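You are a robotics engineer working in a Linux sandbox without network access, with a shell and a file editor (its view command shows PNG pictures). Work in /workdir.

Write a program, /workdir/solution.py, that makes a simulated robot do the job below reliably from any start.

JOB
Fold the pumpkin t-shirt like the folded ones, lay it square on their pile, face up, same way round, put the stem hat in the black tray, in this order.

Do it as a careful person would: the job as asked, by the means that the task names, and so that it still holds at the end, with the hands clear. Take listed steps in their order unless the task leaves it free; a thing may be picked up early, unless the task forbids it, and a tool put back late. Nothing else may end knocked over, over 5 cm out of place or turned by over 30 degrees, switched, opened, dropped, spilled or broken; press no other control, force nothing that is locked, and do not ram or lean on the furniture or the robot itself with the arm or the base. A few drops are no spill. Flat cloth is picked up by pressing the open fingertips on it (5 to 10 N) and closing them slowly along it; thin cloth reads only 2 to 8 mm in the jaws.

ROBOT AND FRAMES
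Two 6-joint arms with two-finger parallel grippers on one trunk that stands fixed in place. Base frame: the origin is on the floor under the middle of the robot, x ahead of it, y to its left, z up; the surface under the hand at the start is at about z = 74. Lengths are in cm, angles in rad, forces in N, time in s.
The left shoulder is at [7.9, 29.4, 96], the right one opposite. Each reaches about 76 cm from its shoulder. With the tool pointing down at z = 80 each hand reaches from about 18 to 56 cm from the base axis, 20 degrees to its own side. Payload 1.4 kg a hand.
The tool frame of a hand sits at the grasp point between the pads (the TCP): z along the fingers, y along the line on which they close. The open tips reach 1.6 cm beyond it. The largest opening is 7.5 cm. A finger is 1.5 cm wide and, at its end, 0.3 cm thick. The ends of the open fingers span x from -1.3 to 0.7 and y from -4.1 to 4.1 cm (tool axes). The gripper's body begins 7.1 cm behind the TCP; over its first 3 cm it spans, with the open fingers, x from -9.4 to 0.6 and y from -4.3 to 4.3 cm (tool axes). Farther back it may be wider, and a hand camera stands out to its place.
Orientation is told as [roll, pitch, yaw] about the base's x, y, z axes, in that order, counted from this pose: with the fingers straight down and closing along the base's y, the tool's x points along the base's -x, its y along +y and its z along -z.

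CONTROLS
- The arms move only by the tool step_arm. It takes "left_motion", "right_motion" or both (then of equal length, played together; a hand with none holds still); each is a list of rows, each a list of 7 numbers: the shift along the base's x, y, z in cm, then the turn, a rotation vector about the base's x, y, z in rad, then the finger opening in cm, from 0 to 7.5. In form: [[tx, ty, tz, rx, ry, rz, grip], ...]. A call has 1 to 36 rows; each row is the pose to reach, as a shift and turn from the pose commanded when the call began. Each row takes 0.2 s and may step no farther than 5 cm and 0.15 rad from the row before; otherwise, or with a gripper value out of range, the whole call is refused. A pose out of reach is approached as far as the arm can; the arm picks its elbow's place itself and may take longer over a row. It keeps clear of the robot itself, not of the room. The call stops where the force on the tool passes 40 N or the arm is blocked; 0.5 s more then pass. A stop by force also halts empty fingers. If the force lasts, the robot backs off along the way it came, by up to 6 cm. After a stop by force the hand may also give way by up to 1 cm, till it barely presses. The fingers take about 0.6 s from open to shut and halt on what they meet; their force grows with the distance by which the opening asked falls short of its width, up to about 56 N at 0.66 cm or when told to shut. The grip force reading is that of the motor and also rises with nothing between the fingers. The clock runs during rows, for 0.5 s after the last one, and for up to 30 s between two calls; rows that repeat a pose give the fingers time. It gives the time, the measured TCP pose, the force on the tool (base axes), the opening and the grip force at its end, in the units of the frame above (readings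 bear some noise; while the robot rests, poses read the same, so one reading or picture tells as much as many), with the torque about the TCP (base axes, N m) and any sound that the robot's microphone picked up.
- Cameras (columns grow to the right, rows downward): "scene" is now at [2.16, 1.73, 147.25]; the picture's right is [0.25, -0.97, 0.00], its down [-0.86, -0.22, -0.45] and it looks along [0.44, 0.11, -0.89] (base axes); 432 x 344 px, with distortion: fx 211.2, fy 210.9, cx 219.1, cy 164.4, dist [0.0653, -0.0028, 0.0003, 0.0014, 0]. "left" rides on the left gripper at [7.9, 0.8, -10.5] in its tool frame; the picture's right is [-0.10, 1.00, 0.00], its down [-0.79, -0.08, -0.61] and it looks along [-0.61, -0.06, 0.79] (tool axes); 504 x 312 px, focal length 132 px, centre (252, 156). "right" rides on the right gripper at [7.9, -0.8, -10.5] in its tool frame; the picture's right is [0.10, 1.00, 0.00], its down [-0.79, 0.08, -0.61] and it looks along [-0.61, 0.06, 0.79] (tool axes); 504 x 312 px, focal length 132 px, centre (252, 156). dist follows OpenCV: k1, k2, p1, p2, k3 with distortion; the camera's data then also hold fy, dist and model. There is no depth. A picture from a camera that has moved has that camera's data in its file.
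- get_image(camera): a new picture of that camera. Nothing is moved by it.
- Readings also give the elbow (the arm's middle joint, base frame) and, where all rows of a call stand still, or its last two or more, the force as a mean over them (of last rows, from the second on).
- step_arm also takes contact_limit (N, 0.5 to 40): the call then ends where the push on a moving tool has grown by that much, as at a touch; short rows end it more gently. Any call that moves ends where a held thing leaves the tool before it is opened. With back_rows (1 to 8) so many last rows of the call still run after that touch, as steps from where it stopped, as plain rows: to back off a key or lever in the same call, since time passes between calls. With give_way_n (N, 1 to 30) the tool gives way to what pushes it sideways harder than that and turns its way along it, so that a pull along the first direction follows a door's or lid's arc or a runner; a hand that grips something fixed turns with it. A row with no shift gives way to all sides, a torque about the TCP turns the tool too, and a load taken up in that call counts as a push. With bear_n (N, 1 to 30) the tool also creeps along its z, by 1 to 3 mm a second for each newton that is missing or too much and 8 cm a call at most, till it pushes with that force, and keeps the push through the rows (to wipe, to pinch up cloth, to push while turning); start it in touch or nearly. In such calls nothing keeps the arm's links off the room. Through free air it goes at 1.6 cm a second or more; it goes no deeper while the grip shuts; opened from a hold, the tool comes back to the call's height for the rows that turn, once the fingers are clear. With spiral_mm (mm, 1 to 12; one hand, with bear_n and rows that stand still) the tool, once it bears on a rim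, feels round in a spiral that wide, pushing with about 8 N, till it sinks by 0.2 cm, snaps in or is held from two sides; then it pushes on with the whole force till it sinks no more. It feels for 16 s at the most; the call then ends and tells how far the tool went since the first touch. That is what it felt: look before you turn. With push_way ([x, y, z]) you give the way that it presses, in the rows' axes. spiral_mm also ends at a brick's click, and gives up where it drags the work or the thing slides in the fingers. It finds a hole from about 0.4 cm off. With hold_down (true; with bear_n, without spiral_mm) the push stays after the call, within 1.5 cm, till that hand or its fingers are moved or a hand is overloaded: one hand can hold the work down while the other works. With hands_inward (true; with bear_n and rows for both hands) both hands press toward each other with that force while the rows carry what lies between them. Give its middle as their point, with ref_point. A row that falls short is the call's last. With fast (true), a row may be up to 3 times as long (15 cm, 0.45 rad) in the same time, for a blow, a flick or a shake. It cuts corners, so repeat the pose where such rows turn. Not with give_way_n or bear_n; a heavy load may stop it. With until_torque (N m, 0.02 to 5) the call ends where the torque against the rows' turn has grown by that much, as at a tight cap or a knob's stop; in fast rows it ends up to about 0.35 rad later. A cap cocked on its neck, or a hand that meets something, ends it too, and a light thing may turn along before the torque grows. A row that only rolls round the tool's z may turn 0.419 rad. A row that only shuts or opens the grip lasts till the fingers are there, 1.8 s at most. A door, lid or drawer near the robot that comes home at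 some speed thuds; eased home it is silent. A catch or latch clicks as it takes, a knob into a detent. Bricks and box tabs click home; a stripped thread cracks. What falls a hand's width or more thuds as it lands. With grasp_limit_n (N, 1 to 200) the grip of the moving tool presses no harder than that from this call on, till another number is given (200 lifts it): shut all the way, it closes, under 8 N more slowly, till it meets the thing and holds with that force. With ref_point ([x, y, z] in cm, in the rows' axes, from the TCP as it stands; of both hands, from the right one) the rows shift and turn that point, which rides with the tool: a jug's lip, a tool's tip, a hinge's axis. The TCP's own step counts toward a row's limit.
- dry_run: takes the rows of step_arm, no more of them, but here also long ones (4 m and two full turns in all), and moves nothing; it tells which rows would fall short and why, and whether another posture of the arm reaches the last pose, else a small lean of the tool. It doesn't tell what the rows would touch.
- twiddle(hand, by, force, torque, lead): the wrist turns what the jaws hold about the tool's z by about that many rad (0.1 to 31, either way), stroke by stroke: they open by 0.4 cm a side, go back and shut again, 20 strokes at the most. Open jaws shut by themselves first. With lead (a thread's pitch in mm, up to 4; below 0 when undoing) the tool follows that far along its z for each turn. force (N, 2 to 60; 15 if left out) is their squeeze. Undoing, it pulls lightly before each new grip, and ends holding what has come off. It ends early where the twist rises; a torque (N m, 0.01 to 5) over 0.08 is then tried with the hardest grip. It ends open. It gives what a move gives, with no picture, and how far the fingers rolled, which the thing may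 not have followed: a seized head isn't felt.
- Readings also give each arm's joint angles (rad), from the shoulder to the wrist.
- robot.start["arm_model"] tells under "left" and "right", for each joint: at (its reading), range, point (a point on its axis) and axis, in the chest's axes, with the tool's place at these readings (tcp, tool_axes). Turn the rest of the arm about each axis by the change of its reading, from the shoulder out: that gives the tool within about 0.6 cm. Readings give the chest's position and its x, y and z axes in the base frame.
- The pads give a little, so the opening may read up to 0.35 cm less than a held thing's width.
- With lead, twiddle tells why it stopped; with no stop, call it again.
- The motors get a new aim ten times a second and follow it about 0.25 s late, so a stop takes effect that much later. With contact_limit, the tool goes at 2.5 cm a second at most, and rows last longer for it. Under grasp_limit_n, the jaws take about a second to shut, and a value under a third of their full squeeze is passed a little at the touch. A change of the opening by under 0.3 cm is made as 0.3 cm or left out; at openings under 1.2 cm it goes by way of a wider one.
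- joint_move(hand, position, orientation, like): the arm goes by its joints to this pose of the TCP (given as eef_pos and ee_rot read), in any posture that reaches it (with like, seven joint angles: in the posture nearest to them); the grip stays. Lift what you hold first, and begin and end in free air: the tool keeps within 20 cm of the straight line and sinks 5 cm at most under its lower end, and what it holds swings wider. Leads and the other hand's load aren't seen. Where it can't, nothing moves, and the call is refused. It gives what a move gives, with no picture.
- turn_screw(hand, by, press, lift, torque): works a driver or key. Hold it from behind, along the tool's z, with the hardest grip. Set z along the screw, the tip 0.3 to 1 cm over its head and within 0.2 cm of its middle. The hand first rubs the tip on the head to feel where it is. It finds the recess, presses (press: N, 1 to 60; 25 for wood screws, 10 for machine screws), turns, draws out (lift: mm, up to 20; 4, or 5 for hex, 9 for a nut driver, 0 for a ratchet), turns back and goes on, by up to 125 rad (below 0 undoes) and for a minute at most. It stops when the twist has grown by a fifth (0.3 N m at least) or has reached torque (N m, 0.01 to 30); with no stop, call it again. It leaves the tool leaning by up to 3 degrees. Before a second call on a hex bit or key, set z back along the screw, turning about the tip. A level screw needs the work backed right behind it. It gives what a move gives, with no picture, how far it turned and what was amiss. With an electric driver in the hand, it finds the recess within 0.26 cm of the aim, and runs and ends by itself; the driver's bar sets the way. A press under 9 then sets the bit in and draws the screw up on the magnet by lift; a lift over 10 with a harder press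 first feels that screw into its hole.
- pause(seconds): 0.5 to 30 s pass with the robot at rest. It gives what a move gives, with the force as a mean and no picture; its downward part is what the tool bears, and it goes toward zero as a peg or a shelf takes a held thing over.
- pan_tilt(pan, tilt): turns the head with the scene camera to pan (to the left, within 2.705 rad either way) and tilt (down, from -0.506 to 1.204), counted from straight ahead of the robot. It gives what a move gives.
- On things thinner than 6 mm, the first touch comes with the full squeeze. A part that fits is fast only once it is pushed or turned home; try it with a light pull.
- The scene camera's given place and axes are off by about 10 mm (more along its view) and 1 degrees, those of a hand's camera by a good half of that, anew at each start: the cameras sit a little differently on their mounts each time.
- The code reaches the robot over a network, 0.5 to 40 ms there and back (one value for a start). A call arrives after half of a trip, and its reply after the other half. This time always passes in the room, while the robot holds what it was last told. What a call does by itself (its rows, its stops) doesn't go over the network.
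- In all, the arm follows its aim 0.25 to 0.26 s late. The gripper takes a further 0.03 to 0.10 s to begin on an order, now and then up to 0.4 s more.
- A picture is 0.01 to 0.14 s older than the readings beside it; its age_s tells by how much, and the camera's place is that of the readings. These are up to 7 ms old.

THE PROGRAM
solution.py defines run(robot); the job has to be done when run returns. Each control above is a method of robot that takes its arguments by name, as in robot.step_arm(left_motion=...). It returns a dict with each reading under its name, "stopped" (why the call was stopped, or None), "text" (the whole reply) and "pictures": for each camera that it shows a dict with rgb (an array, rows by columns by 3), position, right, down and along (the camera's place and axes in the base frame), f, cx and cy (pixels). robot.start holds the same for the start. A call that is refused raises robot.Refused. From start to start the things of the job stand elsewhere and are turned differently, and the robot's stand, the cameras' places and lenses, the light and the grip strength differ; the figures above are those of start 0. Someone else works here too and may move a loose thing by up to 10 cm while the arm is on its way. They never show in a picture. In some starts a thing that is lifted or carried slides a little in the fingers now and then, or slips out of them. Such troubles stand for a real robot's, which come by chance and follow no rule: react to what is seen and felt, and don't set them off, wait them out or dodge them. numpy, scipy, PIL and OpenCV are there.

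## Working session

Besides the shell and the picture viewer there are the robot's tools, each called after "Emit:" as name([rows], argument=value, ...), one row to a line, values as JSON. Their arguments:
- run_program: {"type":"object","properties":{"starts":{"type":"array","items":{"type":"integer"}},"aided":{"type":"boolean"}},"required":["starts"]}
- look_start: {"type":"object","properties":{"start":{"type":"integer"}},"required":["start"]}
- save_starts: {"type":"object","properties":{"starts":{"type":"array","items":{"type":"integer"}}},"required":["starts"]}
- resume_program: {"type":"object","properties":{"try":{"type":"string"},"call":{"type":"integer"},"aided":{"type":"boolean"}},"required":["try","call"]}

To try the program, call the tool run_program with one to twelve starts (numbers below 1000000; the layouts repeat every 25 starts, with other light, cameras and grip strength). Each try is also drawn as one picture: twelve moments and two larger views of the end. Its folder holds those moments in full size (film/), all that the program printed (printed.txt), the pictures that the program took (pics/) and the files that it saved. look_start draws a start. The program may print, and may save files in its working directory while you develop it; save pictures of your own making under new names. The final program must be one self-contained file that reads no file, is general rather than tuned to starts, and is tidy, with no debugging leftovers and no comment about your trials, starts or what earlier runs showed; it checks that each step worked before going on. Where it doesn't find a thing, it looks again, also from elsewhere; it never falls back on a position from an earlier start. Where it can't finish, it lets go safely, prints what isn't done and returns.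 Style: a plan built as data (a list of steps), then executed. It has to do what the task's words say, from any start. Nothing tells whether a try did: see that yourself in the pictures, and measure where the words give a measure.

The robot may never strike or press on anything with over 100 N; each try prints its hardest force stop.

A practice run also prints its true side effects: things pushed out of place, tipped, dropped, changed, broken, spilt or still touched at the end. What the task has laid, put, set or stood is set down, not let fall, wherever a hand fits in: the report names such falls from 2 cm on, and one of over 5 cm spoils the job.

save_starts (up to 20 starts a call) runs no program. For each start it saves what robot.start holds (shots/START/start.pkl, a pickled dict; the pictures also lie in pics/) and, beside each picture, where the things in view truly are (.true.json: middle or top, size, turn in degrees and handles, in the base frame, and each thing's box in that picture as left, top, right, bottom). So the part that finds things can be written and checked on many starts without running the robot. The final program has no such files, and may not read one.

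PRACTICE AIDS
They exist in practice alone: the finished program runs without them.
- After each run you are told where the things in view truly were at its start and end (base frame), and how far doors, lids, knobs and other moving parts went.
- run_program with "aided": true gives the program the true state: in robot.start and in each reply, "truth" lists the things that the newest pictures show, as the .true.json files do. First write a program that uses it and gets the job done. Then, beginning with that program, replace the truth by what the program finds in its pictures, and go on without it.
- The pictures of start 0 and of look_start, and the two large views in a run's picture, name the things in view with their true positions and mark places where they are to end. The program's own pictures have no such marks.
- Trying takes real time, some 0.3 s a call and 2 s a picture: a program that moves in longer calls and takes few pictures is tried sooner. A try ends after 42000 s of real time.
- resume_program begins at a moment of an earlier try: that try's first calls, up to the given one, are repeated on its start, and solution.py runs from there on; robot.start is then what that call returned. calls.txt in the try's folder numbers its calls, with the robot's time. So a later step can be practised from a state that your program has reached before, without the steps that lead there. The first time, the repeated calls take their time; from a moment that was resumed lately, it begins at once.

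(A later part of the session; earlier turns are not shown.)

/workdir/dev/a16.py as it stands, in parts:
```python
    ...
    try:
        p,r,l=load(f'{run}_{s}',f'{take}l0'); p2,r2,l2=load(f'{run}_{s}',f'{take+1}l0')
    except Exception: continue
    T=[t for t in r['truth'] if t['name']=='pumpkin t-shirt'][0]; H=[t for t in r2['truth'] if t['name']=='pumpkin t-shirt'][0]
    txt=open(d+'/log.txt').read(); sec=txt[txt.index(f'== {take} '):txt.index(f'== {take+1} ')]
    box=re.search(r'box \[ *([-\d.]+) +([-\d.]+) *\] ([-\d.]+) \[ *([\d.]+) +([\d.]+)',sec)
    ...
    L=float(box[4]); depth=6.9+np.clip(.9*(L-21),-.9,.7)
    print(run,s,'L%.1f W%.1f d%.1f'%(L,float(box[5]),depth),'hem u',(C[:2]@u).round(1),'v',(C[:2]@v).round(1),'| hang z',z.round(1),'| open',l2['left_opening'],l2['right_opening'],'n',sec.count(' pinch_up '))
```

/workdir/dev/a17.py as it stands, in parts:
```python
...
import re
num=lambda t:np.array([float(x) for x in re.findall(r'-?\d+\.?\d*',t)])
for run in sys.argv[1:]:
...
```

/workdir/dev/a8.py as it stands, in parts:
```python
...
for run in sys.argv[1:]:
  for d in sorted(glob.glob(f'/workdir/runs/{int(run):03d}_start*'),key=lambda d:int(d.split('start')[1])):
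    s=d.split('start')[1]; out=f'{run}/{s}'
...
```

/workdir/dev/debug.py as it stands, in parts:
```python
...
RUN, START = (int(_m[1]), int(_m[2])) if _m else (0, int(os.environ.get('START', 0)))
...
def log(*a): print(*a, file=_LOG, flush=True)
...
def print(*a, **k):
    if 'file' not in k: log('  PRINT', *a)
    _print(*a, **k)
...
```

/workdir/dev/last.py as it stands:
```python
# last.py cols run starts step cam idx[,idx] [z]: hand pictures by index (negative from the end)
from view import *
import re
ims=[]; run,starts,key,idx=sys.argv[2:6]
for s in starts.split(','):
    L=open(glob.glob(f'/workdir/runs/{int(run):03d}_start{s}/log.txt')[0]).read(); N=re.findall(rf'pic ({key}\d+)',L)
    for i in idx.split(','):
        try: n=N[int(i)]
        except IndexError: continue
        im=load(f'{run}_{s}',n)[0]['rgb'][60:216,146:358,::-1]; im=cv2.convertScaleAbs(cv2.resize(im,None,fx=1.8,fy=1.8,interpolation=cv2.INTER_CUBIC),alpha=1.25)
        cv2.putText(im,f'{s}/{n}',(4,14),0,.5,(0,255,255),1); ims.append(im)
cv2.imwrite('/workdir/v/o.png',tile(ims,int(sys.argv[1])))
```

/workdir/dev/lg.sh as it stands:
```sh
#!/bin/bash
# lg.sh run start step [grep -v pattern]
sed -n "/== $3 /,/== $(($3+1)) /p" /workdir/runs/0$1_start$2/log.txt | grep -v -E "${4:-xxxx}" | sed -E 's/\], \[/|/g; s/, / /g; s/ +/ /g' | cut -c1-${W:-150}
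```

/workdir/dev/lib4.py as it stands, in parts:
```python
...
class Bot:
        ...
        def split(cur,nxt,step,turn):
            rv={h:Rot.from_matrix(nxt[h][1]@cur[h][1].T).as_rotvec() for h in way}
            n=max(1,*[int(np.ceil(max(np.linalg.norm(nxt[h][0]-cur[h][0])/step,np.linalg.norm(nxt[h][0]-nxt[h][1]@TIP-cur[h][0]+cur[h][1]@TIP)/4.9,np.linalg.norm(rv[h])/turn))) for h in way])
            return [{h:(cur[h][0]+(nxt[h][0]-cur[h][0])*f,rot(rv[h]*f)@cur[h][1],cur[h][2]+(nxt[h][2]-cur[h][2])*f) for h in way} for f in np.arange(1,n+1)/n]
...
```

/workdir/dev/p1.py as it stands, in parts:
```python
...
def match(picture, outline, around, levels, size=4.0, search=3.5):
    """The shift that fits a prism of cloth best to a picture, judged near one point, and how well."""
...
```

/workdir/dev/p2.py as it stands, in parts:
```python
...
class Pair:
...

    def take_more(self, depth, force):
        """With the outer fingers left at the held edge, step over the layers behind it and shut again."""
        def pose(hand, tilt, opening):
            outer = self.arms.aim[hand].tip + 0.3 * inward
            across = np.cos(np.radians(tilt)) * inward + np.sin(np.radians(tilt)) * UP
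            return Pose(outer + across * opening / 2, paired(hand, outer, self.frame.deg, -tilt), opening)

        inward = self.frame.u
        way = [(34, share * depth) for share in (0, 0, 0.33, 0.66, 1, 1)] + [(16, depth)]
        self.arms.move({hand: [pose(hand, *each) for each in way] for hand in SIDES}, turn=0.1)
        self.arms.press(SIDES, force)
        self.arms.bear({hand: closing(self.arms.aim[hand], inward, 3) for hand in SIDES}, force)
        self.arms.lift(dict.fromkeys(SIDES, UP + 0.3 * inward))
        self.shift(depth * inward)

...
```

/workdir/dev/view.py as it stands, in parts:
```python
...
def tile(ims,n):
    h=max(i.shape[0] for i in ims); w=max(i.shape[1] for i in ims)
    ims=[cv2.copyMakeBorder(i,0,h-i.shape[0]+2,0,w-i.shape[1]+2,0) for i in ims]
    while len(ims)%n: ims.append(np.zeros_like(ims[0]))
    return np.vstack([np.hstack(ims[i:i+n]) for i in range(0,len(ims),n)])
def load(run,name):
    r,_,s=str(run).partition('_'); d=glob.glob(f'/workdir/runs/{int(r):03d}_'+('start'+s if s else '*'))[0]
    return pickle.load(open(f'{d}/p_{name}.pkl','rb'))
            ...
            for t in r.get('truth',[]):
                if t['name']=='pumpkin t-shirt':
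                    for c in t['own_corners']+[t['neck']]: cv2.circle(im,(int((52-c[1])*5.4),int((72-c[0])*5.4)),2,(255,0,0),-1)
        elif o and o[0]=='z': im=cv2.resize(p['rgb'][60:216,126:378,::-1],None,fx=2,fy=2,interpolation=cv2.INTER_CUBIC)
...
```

View /workdir/v/o.png

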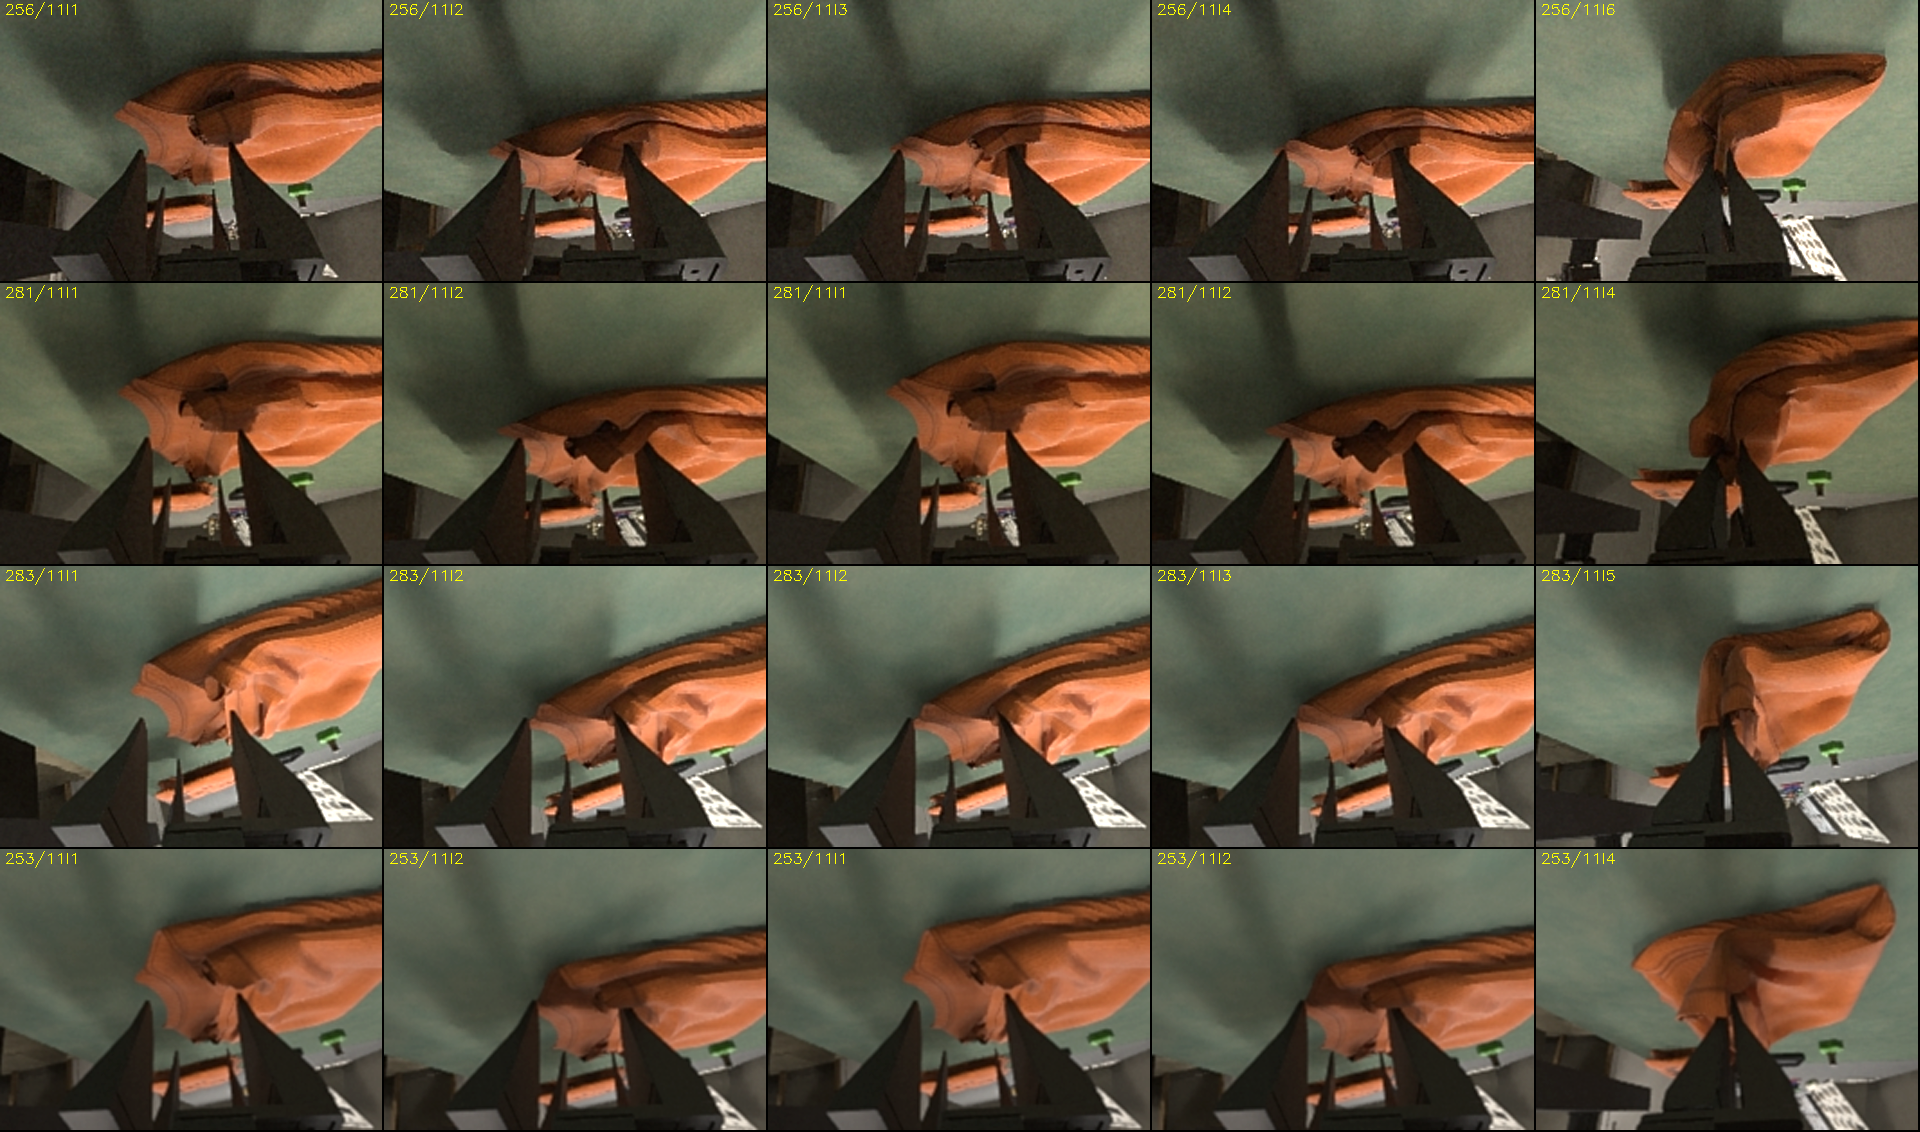

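```bash
cd /workdir/dev; cat > a20.py <<'E'
# a20.py RUN..: bite readings (closing, after lift) per hand vs whether the hem corner rose with the hand
from view import *
import re
for run in sys.argv[1:]:
  take = 11 if int(run) >= 31 else 10 if int(run) >= 29 else 9
  for d in sorted(glob.glob(f'/workdir/runs/{int(run):03d}_start*')):
    s=d.split('start')[-1]
    txt=open(d+'/log.txt').read()
    try: sec=txt[txt.index(f'== {take} '):txt.index(f'== {take+1} ')]
    except ValueError: continue
    L=sec.split('\n'); i=[k for k,l in enumerate(L) if ' pinch_up ' in l][0]
    o=lambda l:re.findall(r' o([\d.]+/\d+)',l)
    num=lambda t:np.array([float(x) for x in re.findall(r'-?\d+\.?\d*',t)])
    before=[l for l in L[:i] if re.match(r'\d+ pic',l)][-1]; aft=[l for l in L[i:] if re.match(r'\d+ pic',l)]
    b=num(before.split(' ',3)[3]); a=num(aft[0].split(' ',3)[3]) if aft else b
    try:
        H=[t for t in load(f'{run}_{s}',f'{take+1}l0')[1]['truth'] if t['name']=='pumpkin t-shirt'][0]; z=(np.array(H['own_corners'])[:2,2]-H['neck'][2]).round(0)
    except Exception: z=None
    print(run,s,'close',*o(L[i]),'| lift',*o(L[i+1]),'| then',*o(L[i+2]),'| hem moved L',(a[0:3]-b[0:3]).round(1),'R',(a[3:6]-b[3:6]).round(1),'hang',z,'MORE'*('take_more' in sec))
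E
python3 a20.py 29 30 31; python3 last.py 5 31 259 11l 0,1,2,3,4,5,6,7,8,9,10,11,12,13,14
```

```text
29 175 close 0.85/15 0.68/28 | lift 0.82/12 0.68/26 | then 0.8/12 0.67/27 | hem moved L [4.5 0.1 3.2] R [3.2 0.8 2.1] hang [1. 1.] 
29 176 close 0.84/11 0.8/47 | lift 0.8/10 0.77/46 | then 0.8/10 0.77/47 | hem moved L [ 4.7 -1.   4.4] R [3.7 1.6 2.5] hang [2. 1.] 
29 177 close 0.75/47 0.75/27 | lift 0.75/47 0.75/26 | then 0.75/47 0.75/26 | hem moved L [3.3 0.2 2.7] R [2.8 0.9 3.5] hang [1. 2.] 
29 178 close 0.86/43 0.62/21 | lift 0.84/42 0.62/20 | then 0.84/41 0.62/21 | hem moved L [ 3.8 -0.4  2.7] R [3.4 0.  2.6] hang [ 1. -0.] 
29 179 close 0.73/13 0.75/15 | lift 0.73/13 0.75/14 | then 0.73/13 0.73/15 | hem moved L [4.6 0.1 3.1] R [4.6 0.9 3.6] hang [3. 1.] 
29 180 close 0.74/32 0.74/20 | lift 0.7/32 0.74/19 | then 0.7/31 0.74/19 | hem moved L [4.3 0.2 3.8] R [2.9 0.3 2.7] hang [2. 1.] 
29 181 close 0.86/19 0.81/14 | lift 0.86/19 0.78/13 | then 0.86/19 0.76/12 | hem moved L [4.4 0.5 3.3] R [3.1 0.6 2.1] hang [0. 0.] 
29 182 close 0.82/17 0.82/53 | lift 0.82/17 0.79/53 | then 0.82/16 0.79/53 | hem moved L [4.9 0.1 3.9] R [2.6 0.8 2.6] hang [2. 1.] 
29 183 close 0.8/12 0.82/20 | lift 0.78/11 0.8/19 | then 0.78/10 0.8/19 | hem moved L [3.8 1.1 2.2] R [3.9 0.7 1.9] hang [-0. -0.] 
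29 184 close 0.31/44 0.43/49 | lift 0.31/44 0.39/50 | then 0.31/44 0.39/50 | hem moved L [3.4 0.8 2.9] R [3.5 0.6 2. ] hang [-6. -2.] 
29 185 close 0.7/6 0.43/55 | lift 0.35/54 0.43/55 | then 0.35/53 0.43/55 | hem moved L [ 4.3 -0.3  2.4] R [5.2 0.2 2.4] hang [ 0. -3.] 
29 186 close 0.89/14 0.74/49 | lift 0.85/12 0.74/48 | then 0.85/13 0.7/47 | hem moved L [4.8 0.2 3.5] R [3.5 0.7 2.4] hang [2. 1.] 
30 200 close 0.78/23 0.66/18 | lift 0.75/22 0.66/17 | then 0.75/23 0.66/16 | hem moved L [ 4.2 -1.   3.6] R [4.2 0.4 2.3] hang [1. 1.] 
30 201 close 0.87/23 0.85/10 | lift 0.85/22 0.83/8 | then 0.85/22 0.83/9 | hem moved L [ 3.4 -1.   3.7] R [4.4 1.5 3.1] hang [1. 2.] 
30 202 close 0.87/20 0.39/51 | lift 0.84/18 0.39/51 | then 0.84/18 0.39/51 | hem moved L [4.1 0.3 2.7] R [3.  0.7 2. ] hang [ 1. -6.] 
30 205 close 0.81/56 0.78/8 | lift 0.81/56 0.78/7 | then 0.78/55 0.75/7 | hem moved L [ 4.4 -0.1  4. ] R [4.5 1.1 2.8] hang [3. 3.] 
30 206 close 0.72/17 0.76/24 | lift 0.69/16 0.75/24 | then 0.69/16 0.75/24 | hem moved L [3.7 0.3 3.3] R [3.3 0.3 2.5] hang [1. 2.] 
30 207 close 0.68/11 0.84/20 | lift 0.68/10 0.84/20 | then 0.68/11 0.84/20 | hem moved L [2.8 0.2 3.4] R [3.3 0.6 2.7] hang [1. 0.] 
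30 208 close 0.81/24 0.87/19 | lift 0.78/23 0.87/19 | then 0.78/23 0.84/19 | hem moved L [ 3.7 -0.3  3. ] R [3.7 0.2 2.5] hang [2. 1.] 
30 209 close 0.39/42 0.45/47 | lift 0.39/41 0.45/46 | then 0.39/42 0.45/47 | hem moved L [4.1 0.1 2.8] R [2.7 0.  2.8] hang [-20. -20.] 
30 210 close 0.72/38 0.88/55 | lift 0.72/38 0.86/54 | then 0.72/38 0.86/53 | hem moved L [ 5.3 -1.3  2.2] R [3.4 0.2 2.4] hang [1. 1.] 
30 231 close 0.55/6 0.88/27 | lift 0.29/50 0.86/26 | then 0.29/50 0.86/26 | hem moved L [3.5 0.5 3.1] R [3.6 0.8 2.3] hang [-13.   3.] 
30 233 close 0.89/27 0.39/50 | lift 0.89/27 0.39/50 | then 0.89/27 0.39/50 | hem moved L [3.8 0.3 2.5] R [3.2 0.  1.2] hang [  1. -12.] 
30 235 close 0.45/6 0.49/10 | lift 0.29/55 0.48/9 | then 0.29/55 0.48/9 | hem moved L [4.1 0.7 2.5] R [4.  0.1 1.4] hang [-21. -17.] 
31 250 close 0.86/14 0.86/22 | lift 0.82/11 0.86/21 | then 0.82/10 0.86/20 | hem moved L [ 3.8 -0.2  2.7] R [3.8 1.1 2.7] hang [1. 2.] 
31 252 close 0.86/33 0.86/32 | lift 0.85/32 0.86/32 | then 0.85/33 0.85/31 | hem moved L [ 3.8 -0.8  2.7] R [2.7 0.5 2.5] hang [2. 2.] 
31 253 close 0.18/10 0.3/58 | lift 0.18/11 0.3/58 | then 0.18/11 0.3/59 | hem moved L [2.8 0.9 3. ] R [3.8 1.4 2.1] hang [-0.  4.] MORE
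31 254 close 0.78/47 0.78/46 | lift 0.78/47 0.78/45 | then 0.78/47 0.78/44 | hem moved L [ 4.3 -0.8  3.6] R [4.  0.9 2.6] hang [3. 1.] 
31 255 close 0.88/34 0.82/30 | lift 0.87/33 0.81/28 | then 0.86/33 0.8/28 | hem moved L [ 4.3 -0.7  3.3] R [4.6 1.  2.7] hang [1. 2.] 
31 256 close 0.75/5 0.82/50 | lift 0.5/50 0.8/50 | then 0.5/50 0.8/49 | hem moved L [3.8 0.3 3.2] R [3.1 0.4 2.3] hang [1. 2.] MORE
31 258 close 0.87/22 0.75/45 | lift 0.85/22 0.73/44 | then 0.85/22 0.73/44 | hem moved L [ 2.8 -0.6  3.7] R [3.4 0.6 2.6] hang [2. 2.] 
31 259 close 0.59/6 0.2/50 | lift 0.58/5 0.2/50 | then 0.58/5 0.2/50 | hem moved L [2.9 0.2 1.2] R [2.5 0.7 2.1] hang [-22. -18.] MORE
31 260 close 0.75/16 0.85/53 | lift 0.75/16 0.83/53 | then 0.75/16 0.83/53 | hem moved L [4.2 0.  3. ] R [3.6 0.7 2.7] hang [1. 1.] 
31 281 close 0.77/38 0.83/41 | lift 0.76/38 0.83/41 | then 0.76/37 0.81/41 | hem moved L [5.5 0.2 3.6] R [4.1 0.9 3.5] hang [2. 4.] 
31 283 close 1.39/0 1.19/0 | lift 0.17/50 0.41/10 | then 0.17/50 0.41/10 | hem moved L [-0.2  0.7  1.6] R [ 1.2 -0.2  2.1] hang [-1.  1.] MORE
31 285 close 0.72/46 0.84/46 | lift 0.72/46 0.84/45 | then 0.72/46 0.84/46 | hem moved L [3.  0.1 2.3] R [3.4 0.7 1.9] hang [1. 1.] 
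```

View /workdir/v/o.png

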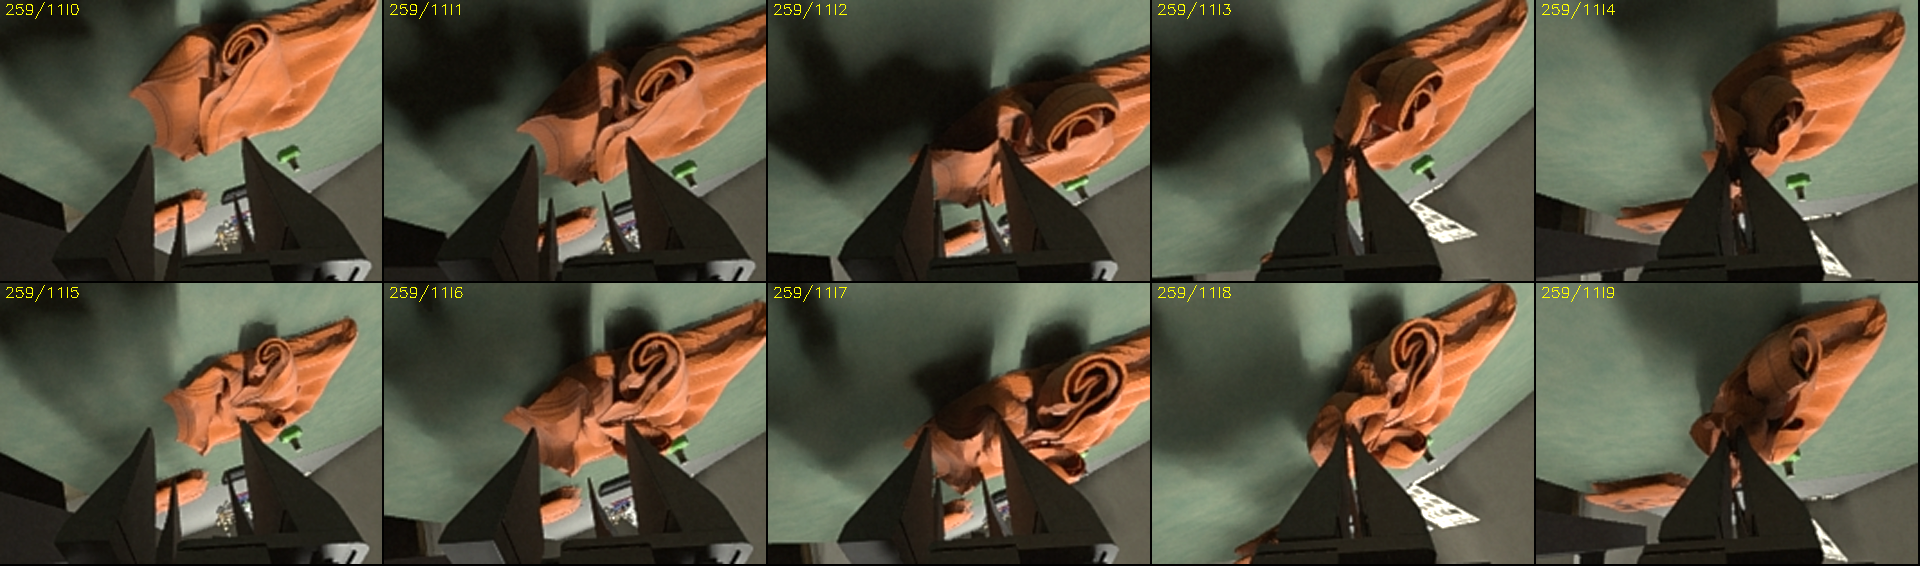

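```bash
cd /workdir/dev; W=210 ./lg.sh 31 259 4 "rise|park|match" | tail -22; W=210 ./lg.sh 31 255 4 "rise|park|match" | tail -20; K=11 python3 sv.py 6 31/S4/250-285
```

```text
37 pic 4l1 [[18.3 10.0 74.2|17.8 31.8 74.6|48.8 24.3 75.4|49.1 3.8 74.2]] [55.6 27.2 74.2] 76.4
38 [42] land_on_edges l[46.3 4.8 76.2][-1 -4 4] F[0 0 0] o3.73/0 
39 [45] press l[46.3 4.7 74.3][-1 -4 4] F[-1 1 3] o3.73/0 
40 pic 4l2 [[18.3 10.0 74.2|17.8 31.8 74.6|48.8 24.3 75.4|49.1 3.8 74.2]] [55.6 27.2 74.2] 76.4
41 [47] pinch_up l[46.4 5.5 74.3][-2 -4 4] F[2 -2 7] o0.18/50 
42 [48] lift l[45.9 5.8 76.2][0 -2 4] F[-1 0 0] o0.18/50 
43 [52] swing l[45.2 25.5 78.9][0 -3 4] F[0 -1 1] o0.18/50 
44 pic 4s1 [[17.7 18.4 74.7|18.2 31.6 74.6|48.7 23.0 75.3|47.1 24.7 79.9]] [55.7 25.5 74.2] 79.9
 > hem_width 18.80
45 [52] fold_side l[45.3 26.3 78.6][0 -3 4] F[-1 0 0] o0.18/50 
46 pic 4s2 [[17.7 18.4 74.7|18.2 31.6 74.6|48.7 23.0 75.3|47.2 25.4 79.6]] [55.7 25.5 74.2] 79.6
 > hem_width 18.76
47 [54] fold_side l[45.8 26.8 78.6][0 -3 4] F[-2 0 0] o0.18/50 
48 pic 4s3 [[17.7 18.4 74.7|18.2 31.6 74.6|48.7 23.0 75.4|47.6 26.0 79.6]] [55.7 25.5 74.2] 80.1
 > hem_width 18.60
49 [54] fold_side l[46. 27.3 78.6][0 -3 4] F[-2 0 0] o0.18/50 
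50 pic 4l3 [[18.2 19.1 74.7|18.2 31.6 74.6|48.7 23.1 75.4|47.9 26.5 79.6]] [55.7 25.5 74.2] 79.6
51 [57] release l[45.3 30.8 83.6][0 -2 5] F[0 -1 0] o2.45/0 
52 pic 4l4 [[18.2 19.1 74.7|18.2 31.6 74.6|48.8 23.0 75.3|47.9 27.9 76.6]] [55.7 25.5 74.2] 78.2
55 pic 4s4 [[18.2 19.1 74.7|18.2 31.6 74.6|48.8 23.0 75.3|47.9 27.9 76.6]] [55.7 25.5 74.2] 78.2
 > after: True shirt [14.49 24.35] 1.7 out [35.29 9.11] [35. -9.14]
== 5 pull the hem clear of the robot (call 55) bias [1. 1.8]
40 [44] press l[48.1 -1.8 74.5][-1 -12 4] F[0 1 2] o3.7/1 
41 [46] press l[48. -1.8 74.5][-1 -12 4] F[-1 0 5] o3.7/0 
42 pic 4l2 [[18.8 4.5 74.2|17.5 25.4 74.8|48.1 19.3 75.8|49.7 -1.3 74.2]] [56.0 22.2 74.2] 76.5
43 [49] pinch_up l[48.3 -0.9 74.4][1 -13 3] F[0 0 7] o0.16/58 
44 [50] lift l[48.1 -0.5 75.7][3 -12 3] F[0 1 0] o0.16/58 
45 [53] swing l[47.8 19.2 79.6][0 -12 4] F[0 0 1] o0.16/59 
46 pic 4s1 [[18.2 12.4 74.9|18.1 25.0 74.8|48.4 17.9 75.5|49.3 19.0 79.2]] [56.2 20.5 74.2] 80.2
 > hem_width 19.73
47 [55] fold_side l[48.2 20.8 79.2][0 -12 4] F[-1 1 0] o0.16/57 
48 pic 4s2 [[18.2 12.5 74.7|18.1 25.0 74.8|48.4 17.9 75.4|49.6 20.4 79.1]] [56.2 20.5 74.2] 79.9
 > hem_width 19.14
49 [56] fold_side l[48.8 21.7 79.2][0 -12 4] F[-2 1 0] o0.16/58 
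50 pic 4s3 [[18.5 13.7 74.8|18.1 25.0 74.8|48.4 17.9 75.4|50.2 21.2 79.2]] [56.2 20.5 74.2] 79.9
 > hem_width 18.00
51 pic 4l3 [[18.5 13.7 74.8|18.1 25.0 74.8|48.4 17.9 75.4|50.2 21.2 79.2]] [56.2 20.5 74.2] 79.9
52 [58] release l[47.7 25.2 84.2][1 -10 4] F[0 -1 -1] o2.53/0 
53 pic 4l4 [[18.5 13.7 74.8|18.1 25.0 74.8|48.4 17.7 75.2|48.3 23.6 76.3]] [56.2 20.5 74.2] 76.6
56 pic 4s4 [[18.5 13.7 74.8|18.1 25.0 74.8|48.4 17.7 75.2|48.3 23.6 76.3]] [56.2 20.5 74.2] 76.6
 > after: True shirt [19.07 20.86] 2.2 out [33.34 9.59] [19.57 -9.63]
== 5 pull the hem clear of the robot (call 56) bias [-2.4 -0.6]
```

View /workdir/v/o.png

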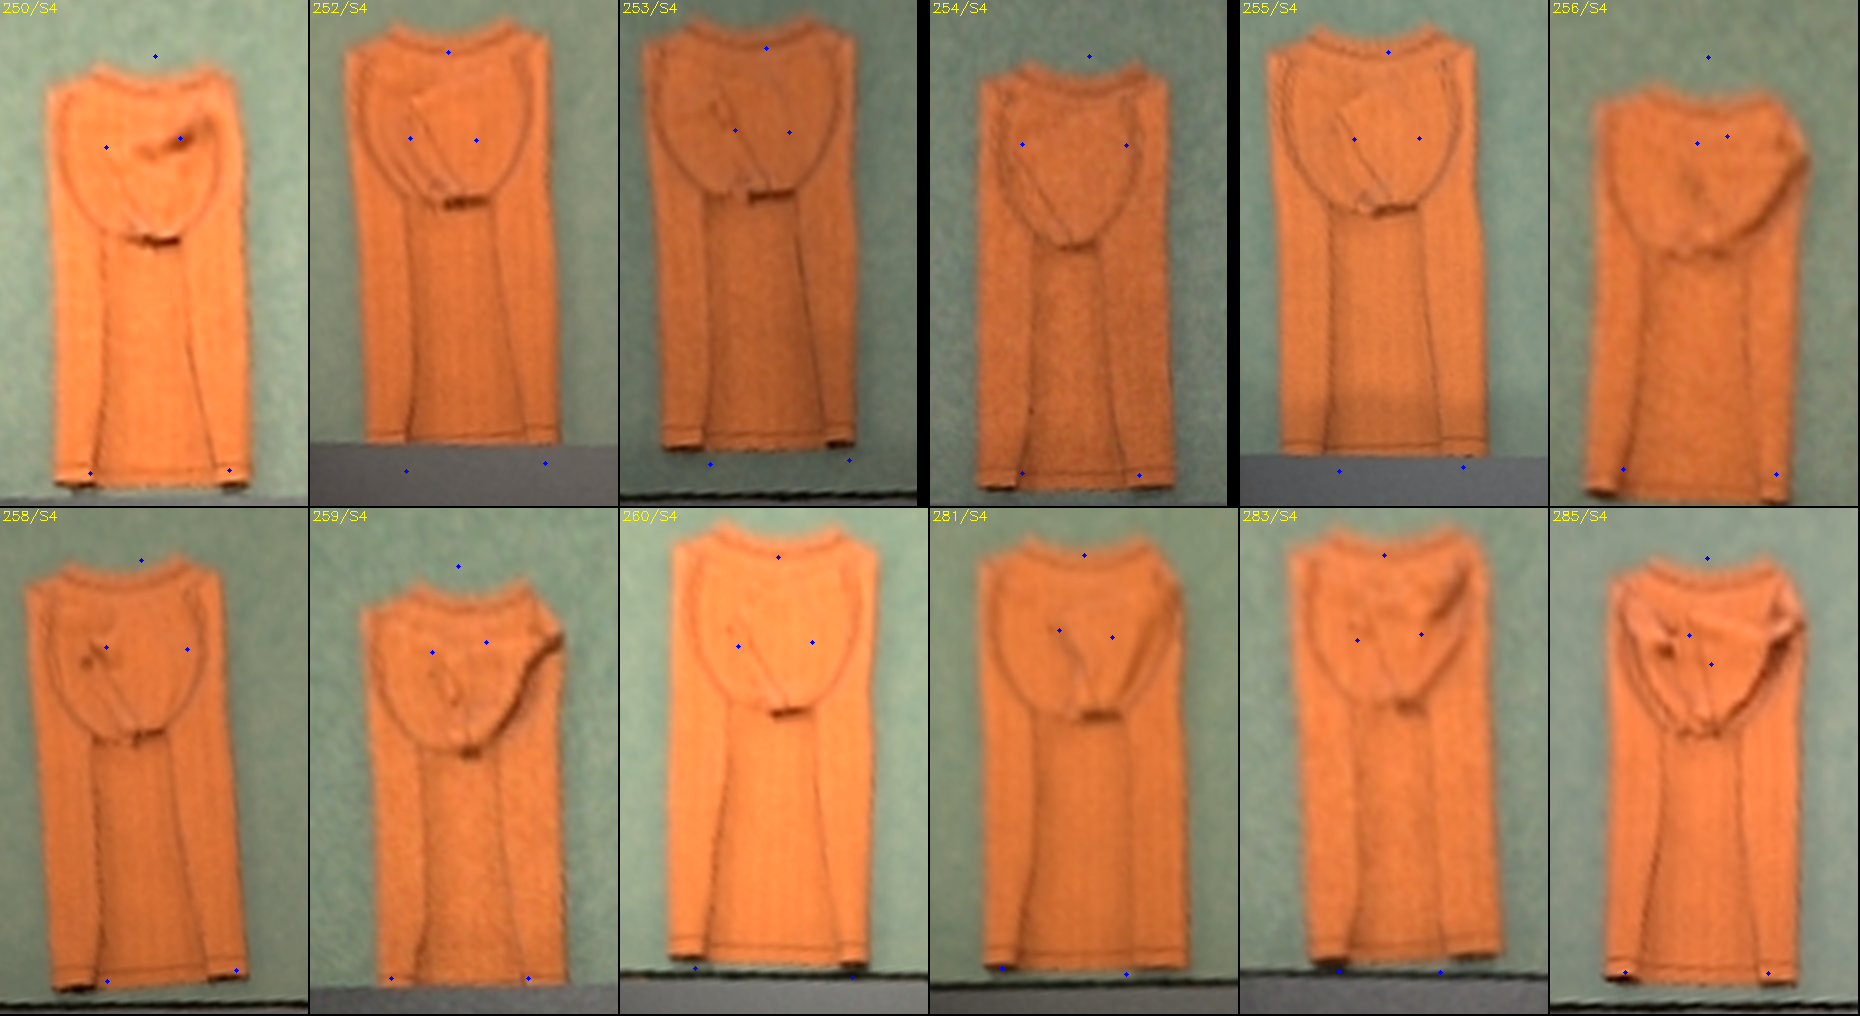

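```bash
cd /workdir/dev; cat > a21.py <<'E'
# a21.py RUN step: sleeve pinch pictures: pressed, held before release, after release
from view import *
import re
run,st=sys.argv[1:3]; ims=[]
for d in sorted(glob.glob(f'/workdir/runs/{int(run):03d}_start*')):
    s=d.split('start')[-1]; txt=open(d+'/log.txt').read(); N=re.findall(rf'pic ({st}[lr]\d+)',txt)
    for n in [N[int(i)] for i in sys.argv[3].split(',')]:
        im=load(f'{run}_{s}',n)[0]['rgb'][50:220,156:348,::-1]; im=cv2.convertScaleAbs(cv2.resize(im,None,fx=1.6,fy=1.6,interpolation=cv2.INTER_CUBIC),alpha=1.25)
        cv2.putText(im,f'{s}/{n}',(4,14),0,.5,(0,255,255),1); ims.append(im)
cv2.imwrite('/workdir/v/o.png',tile(ims,6))
E
python3 a21.py 31 4 -3,-2
```

```text
(no output)
```

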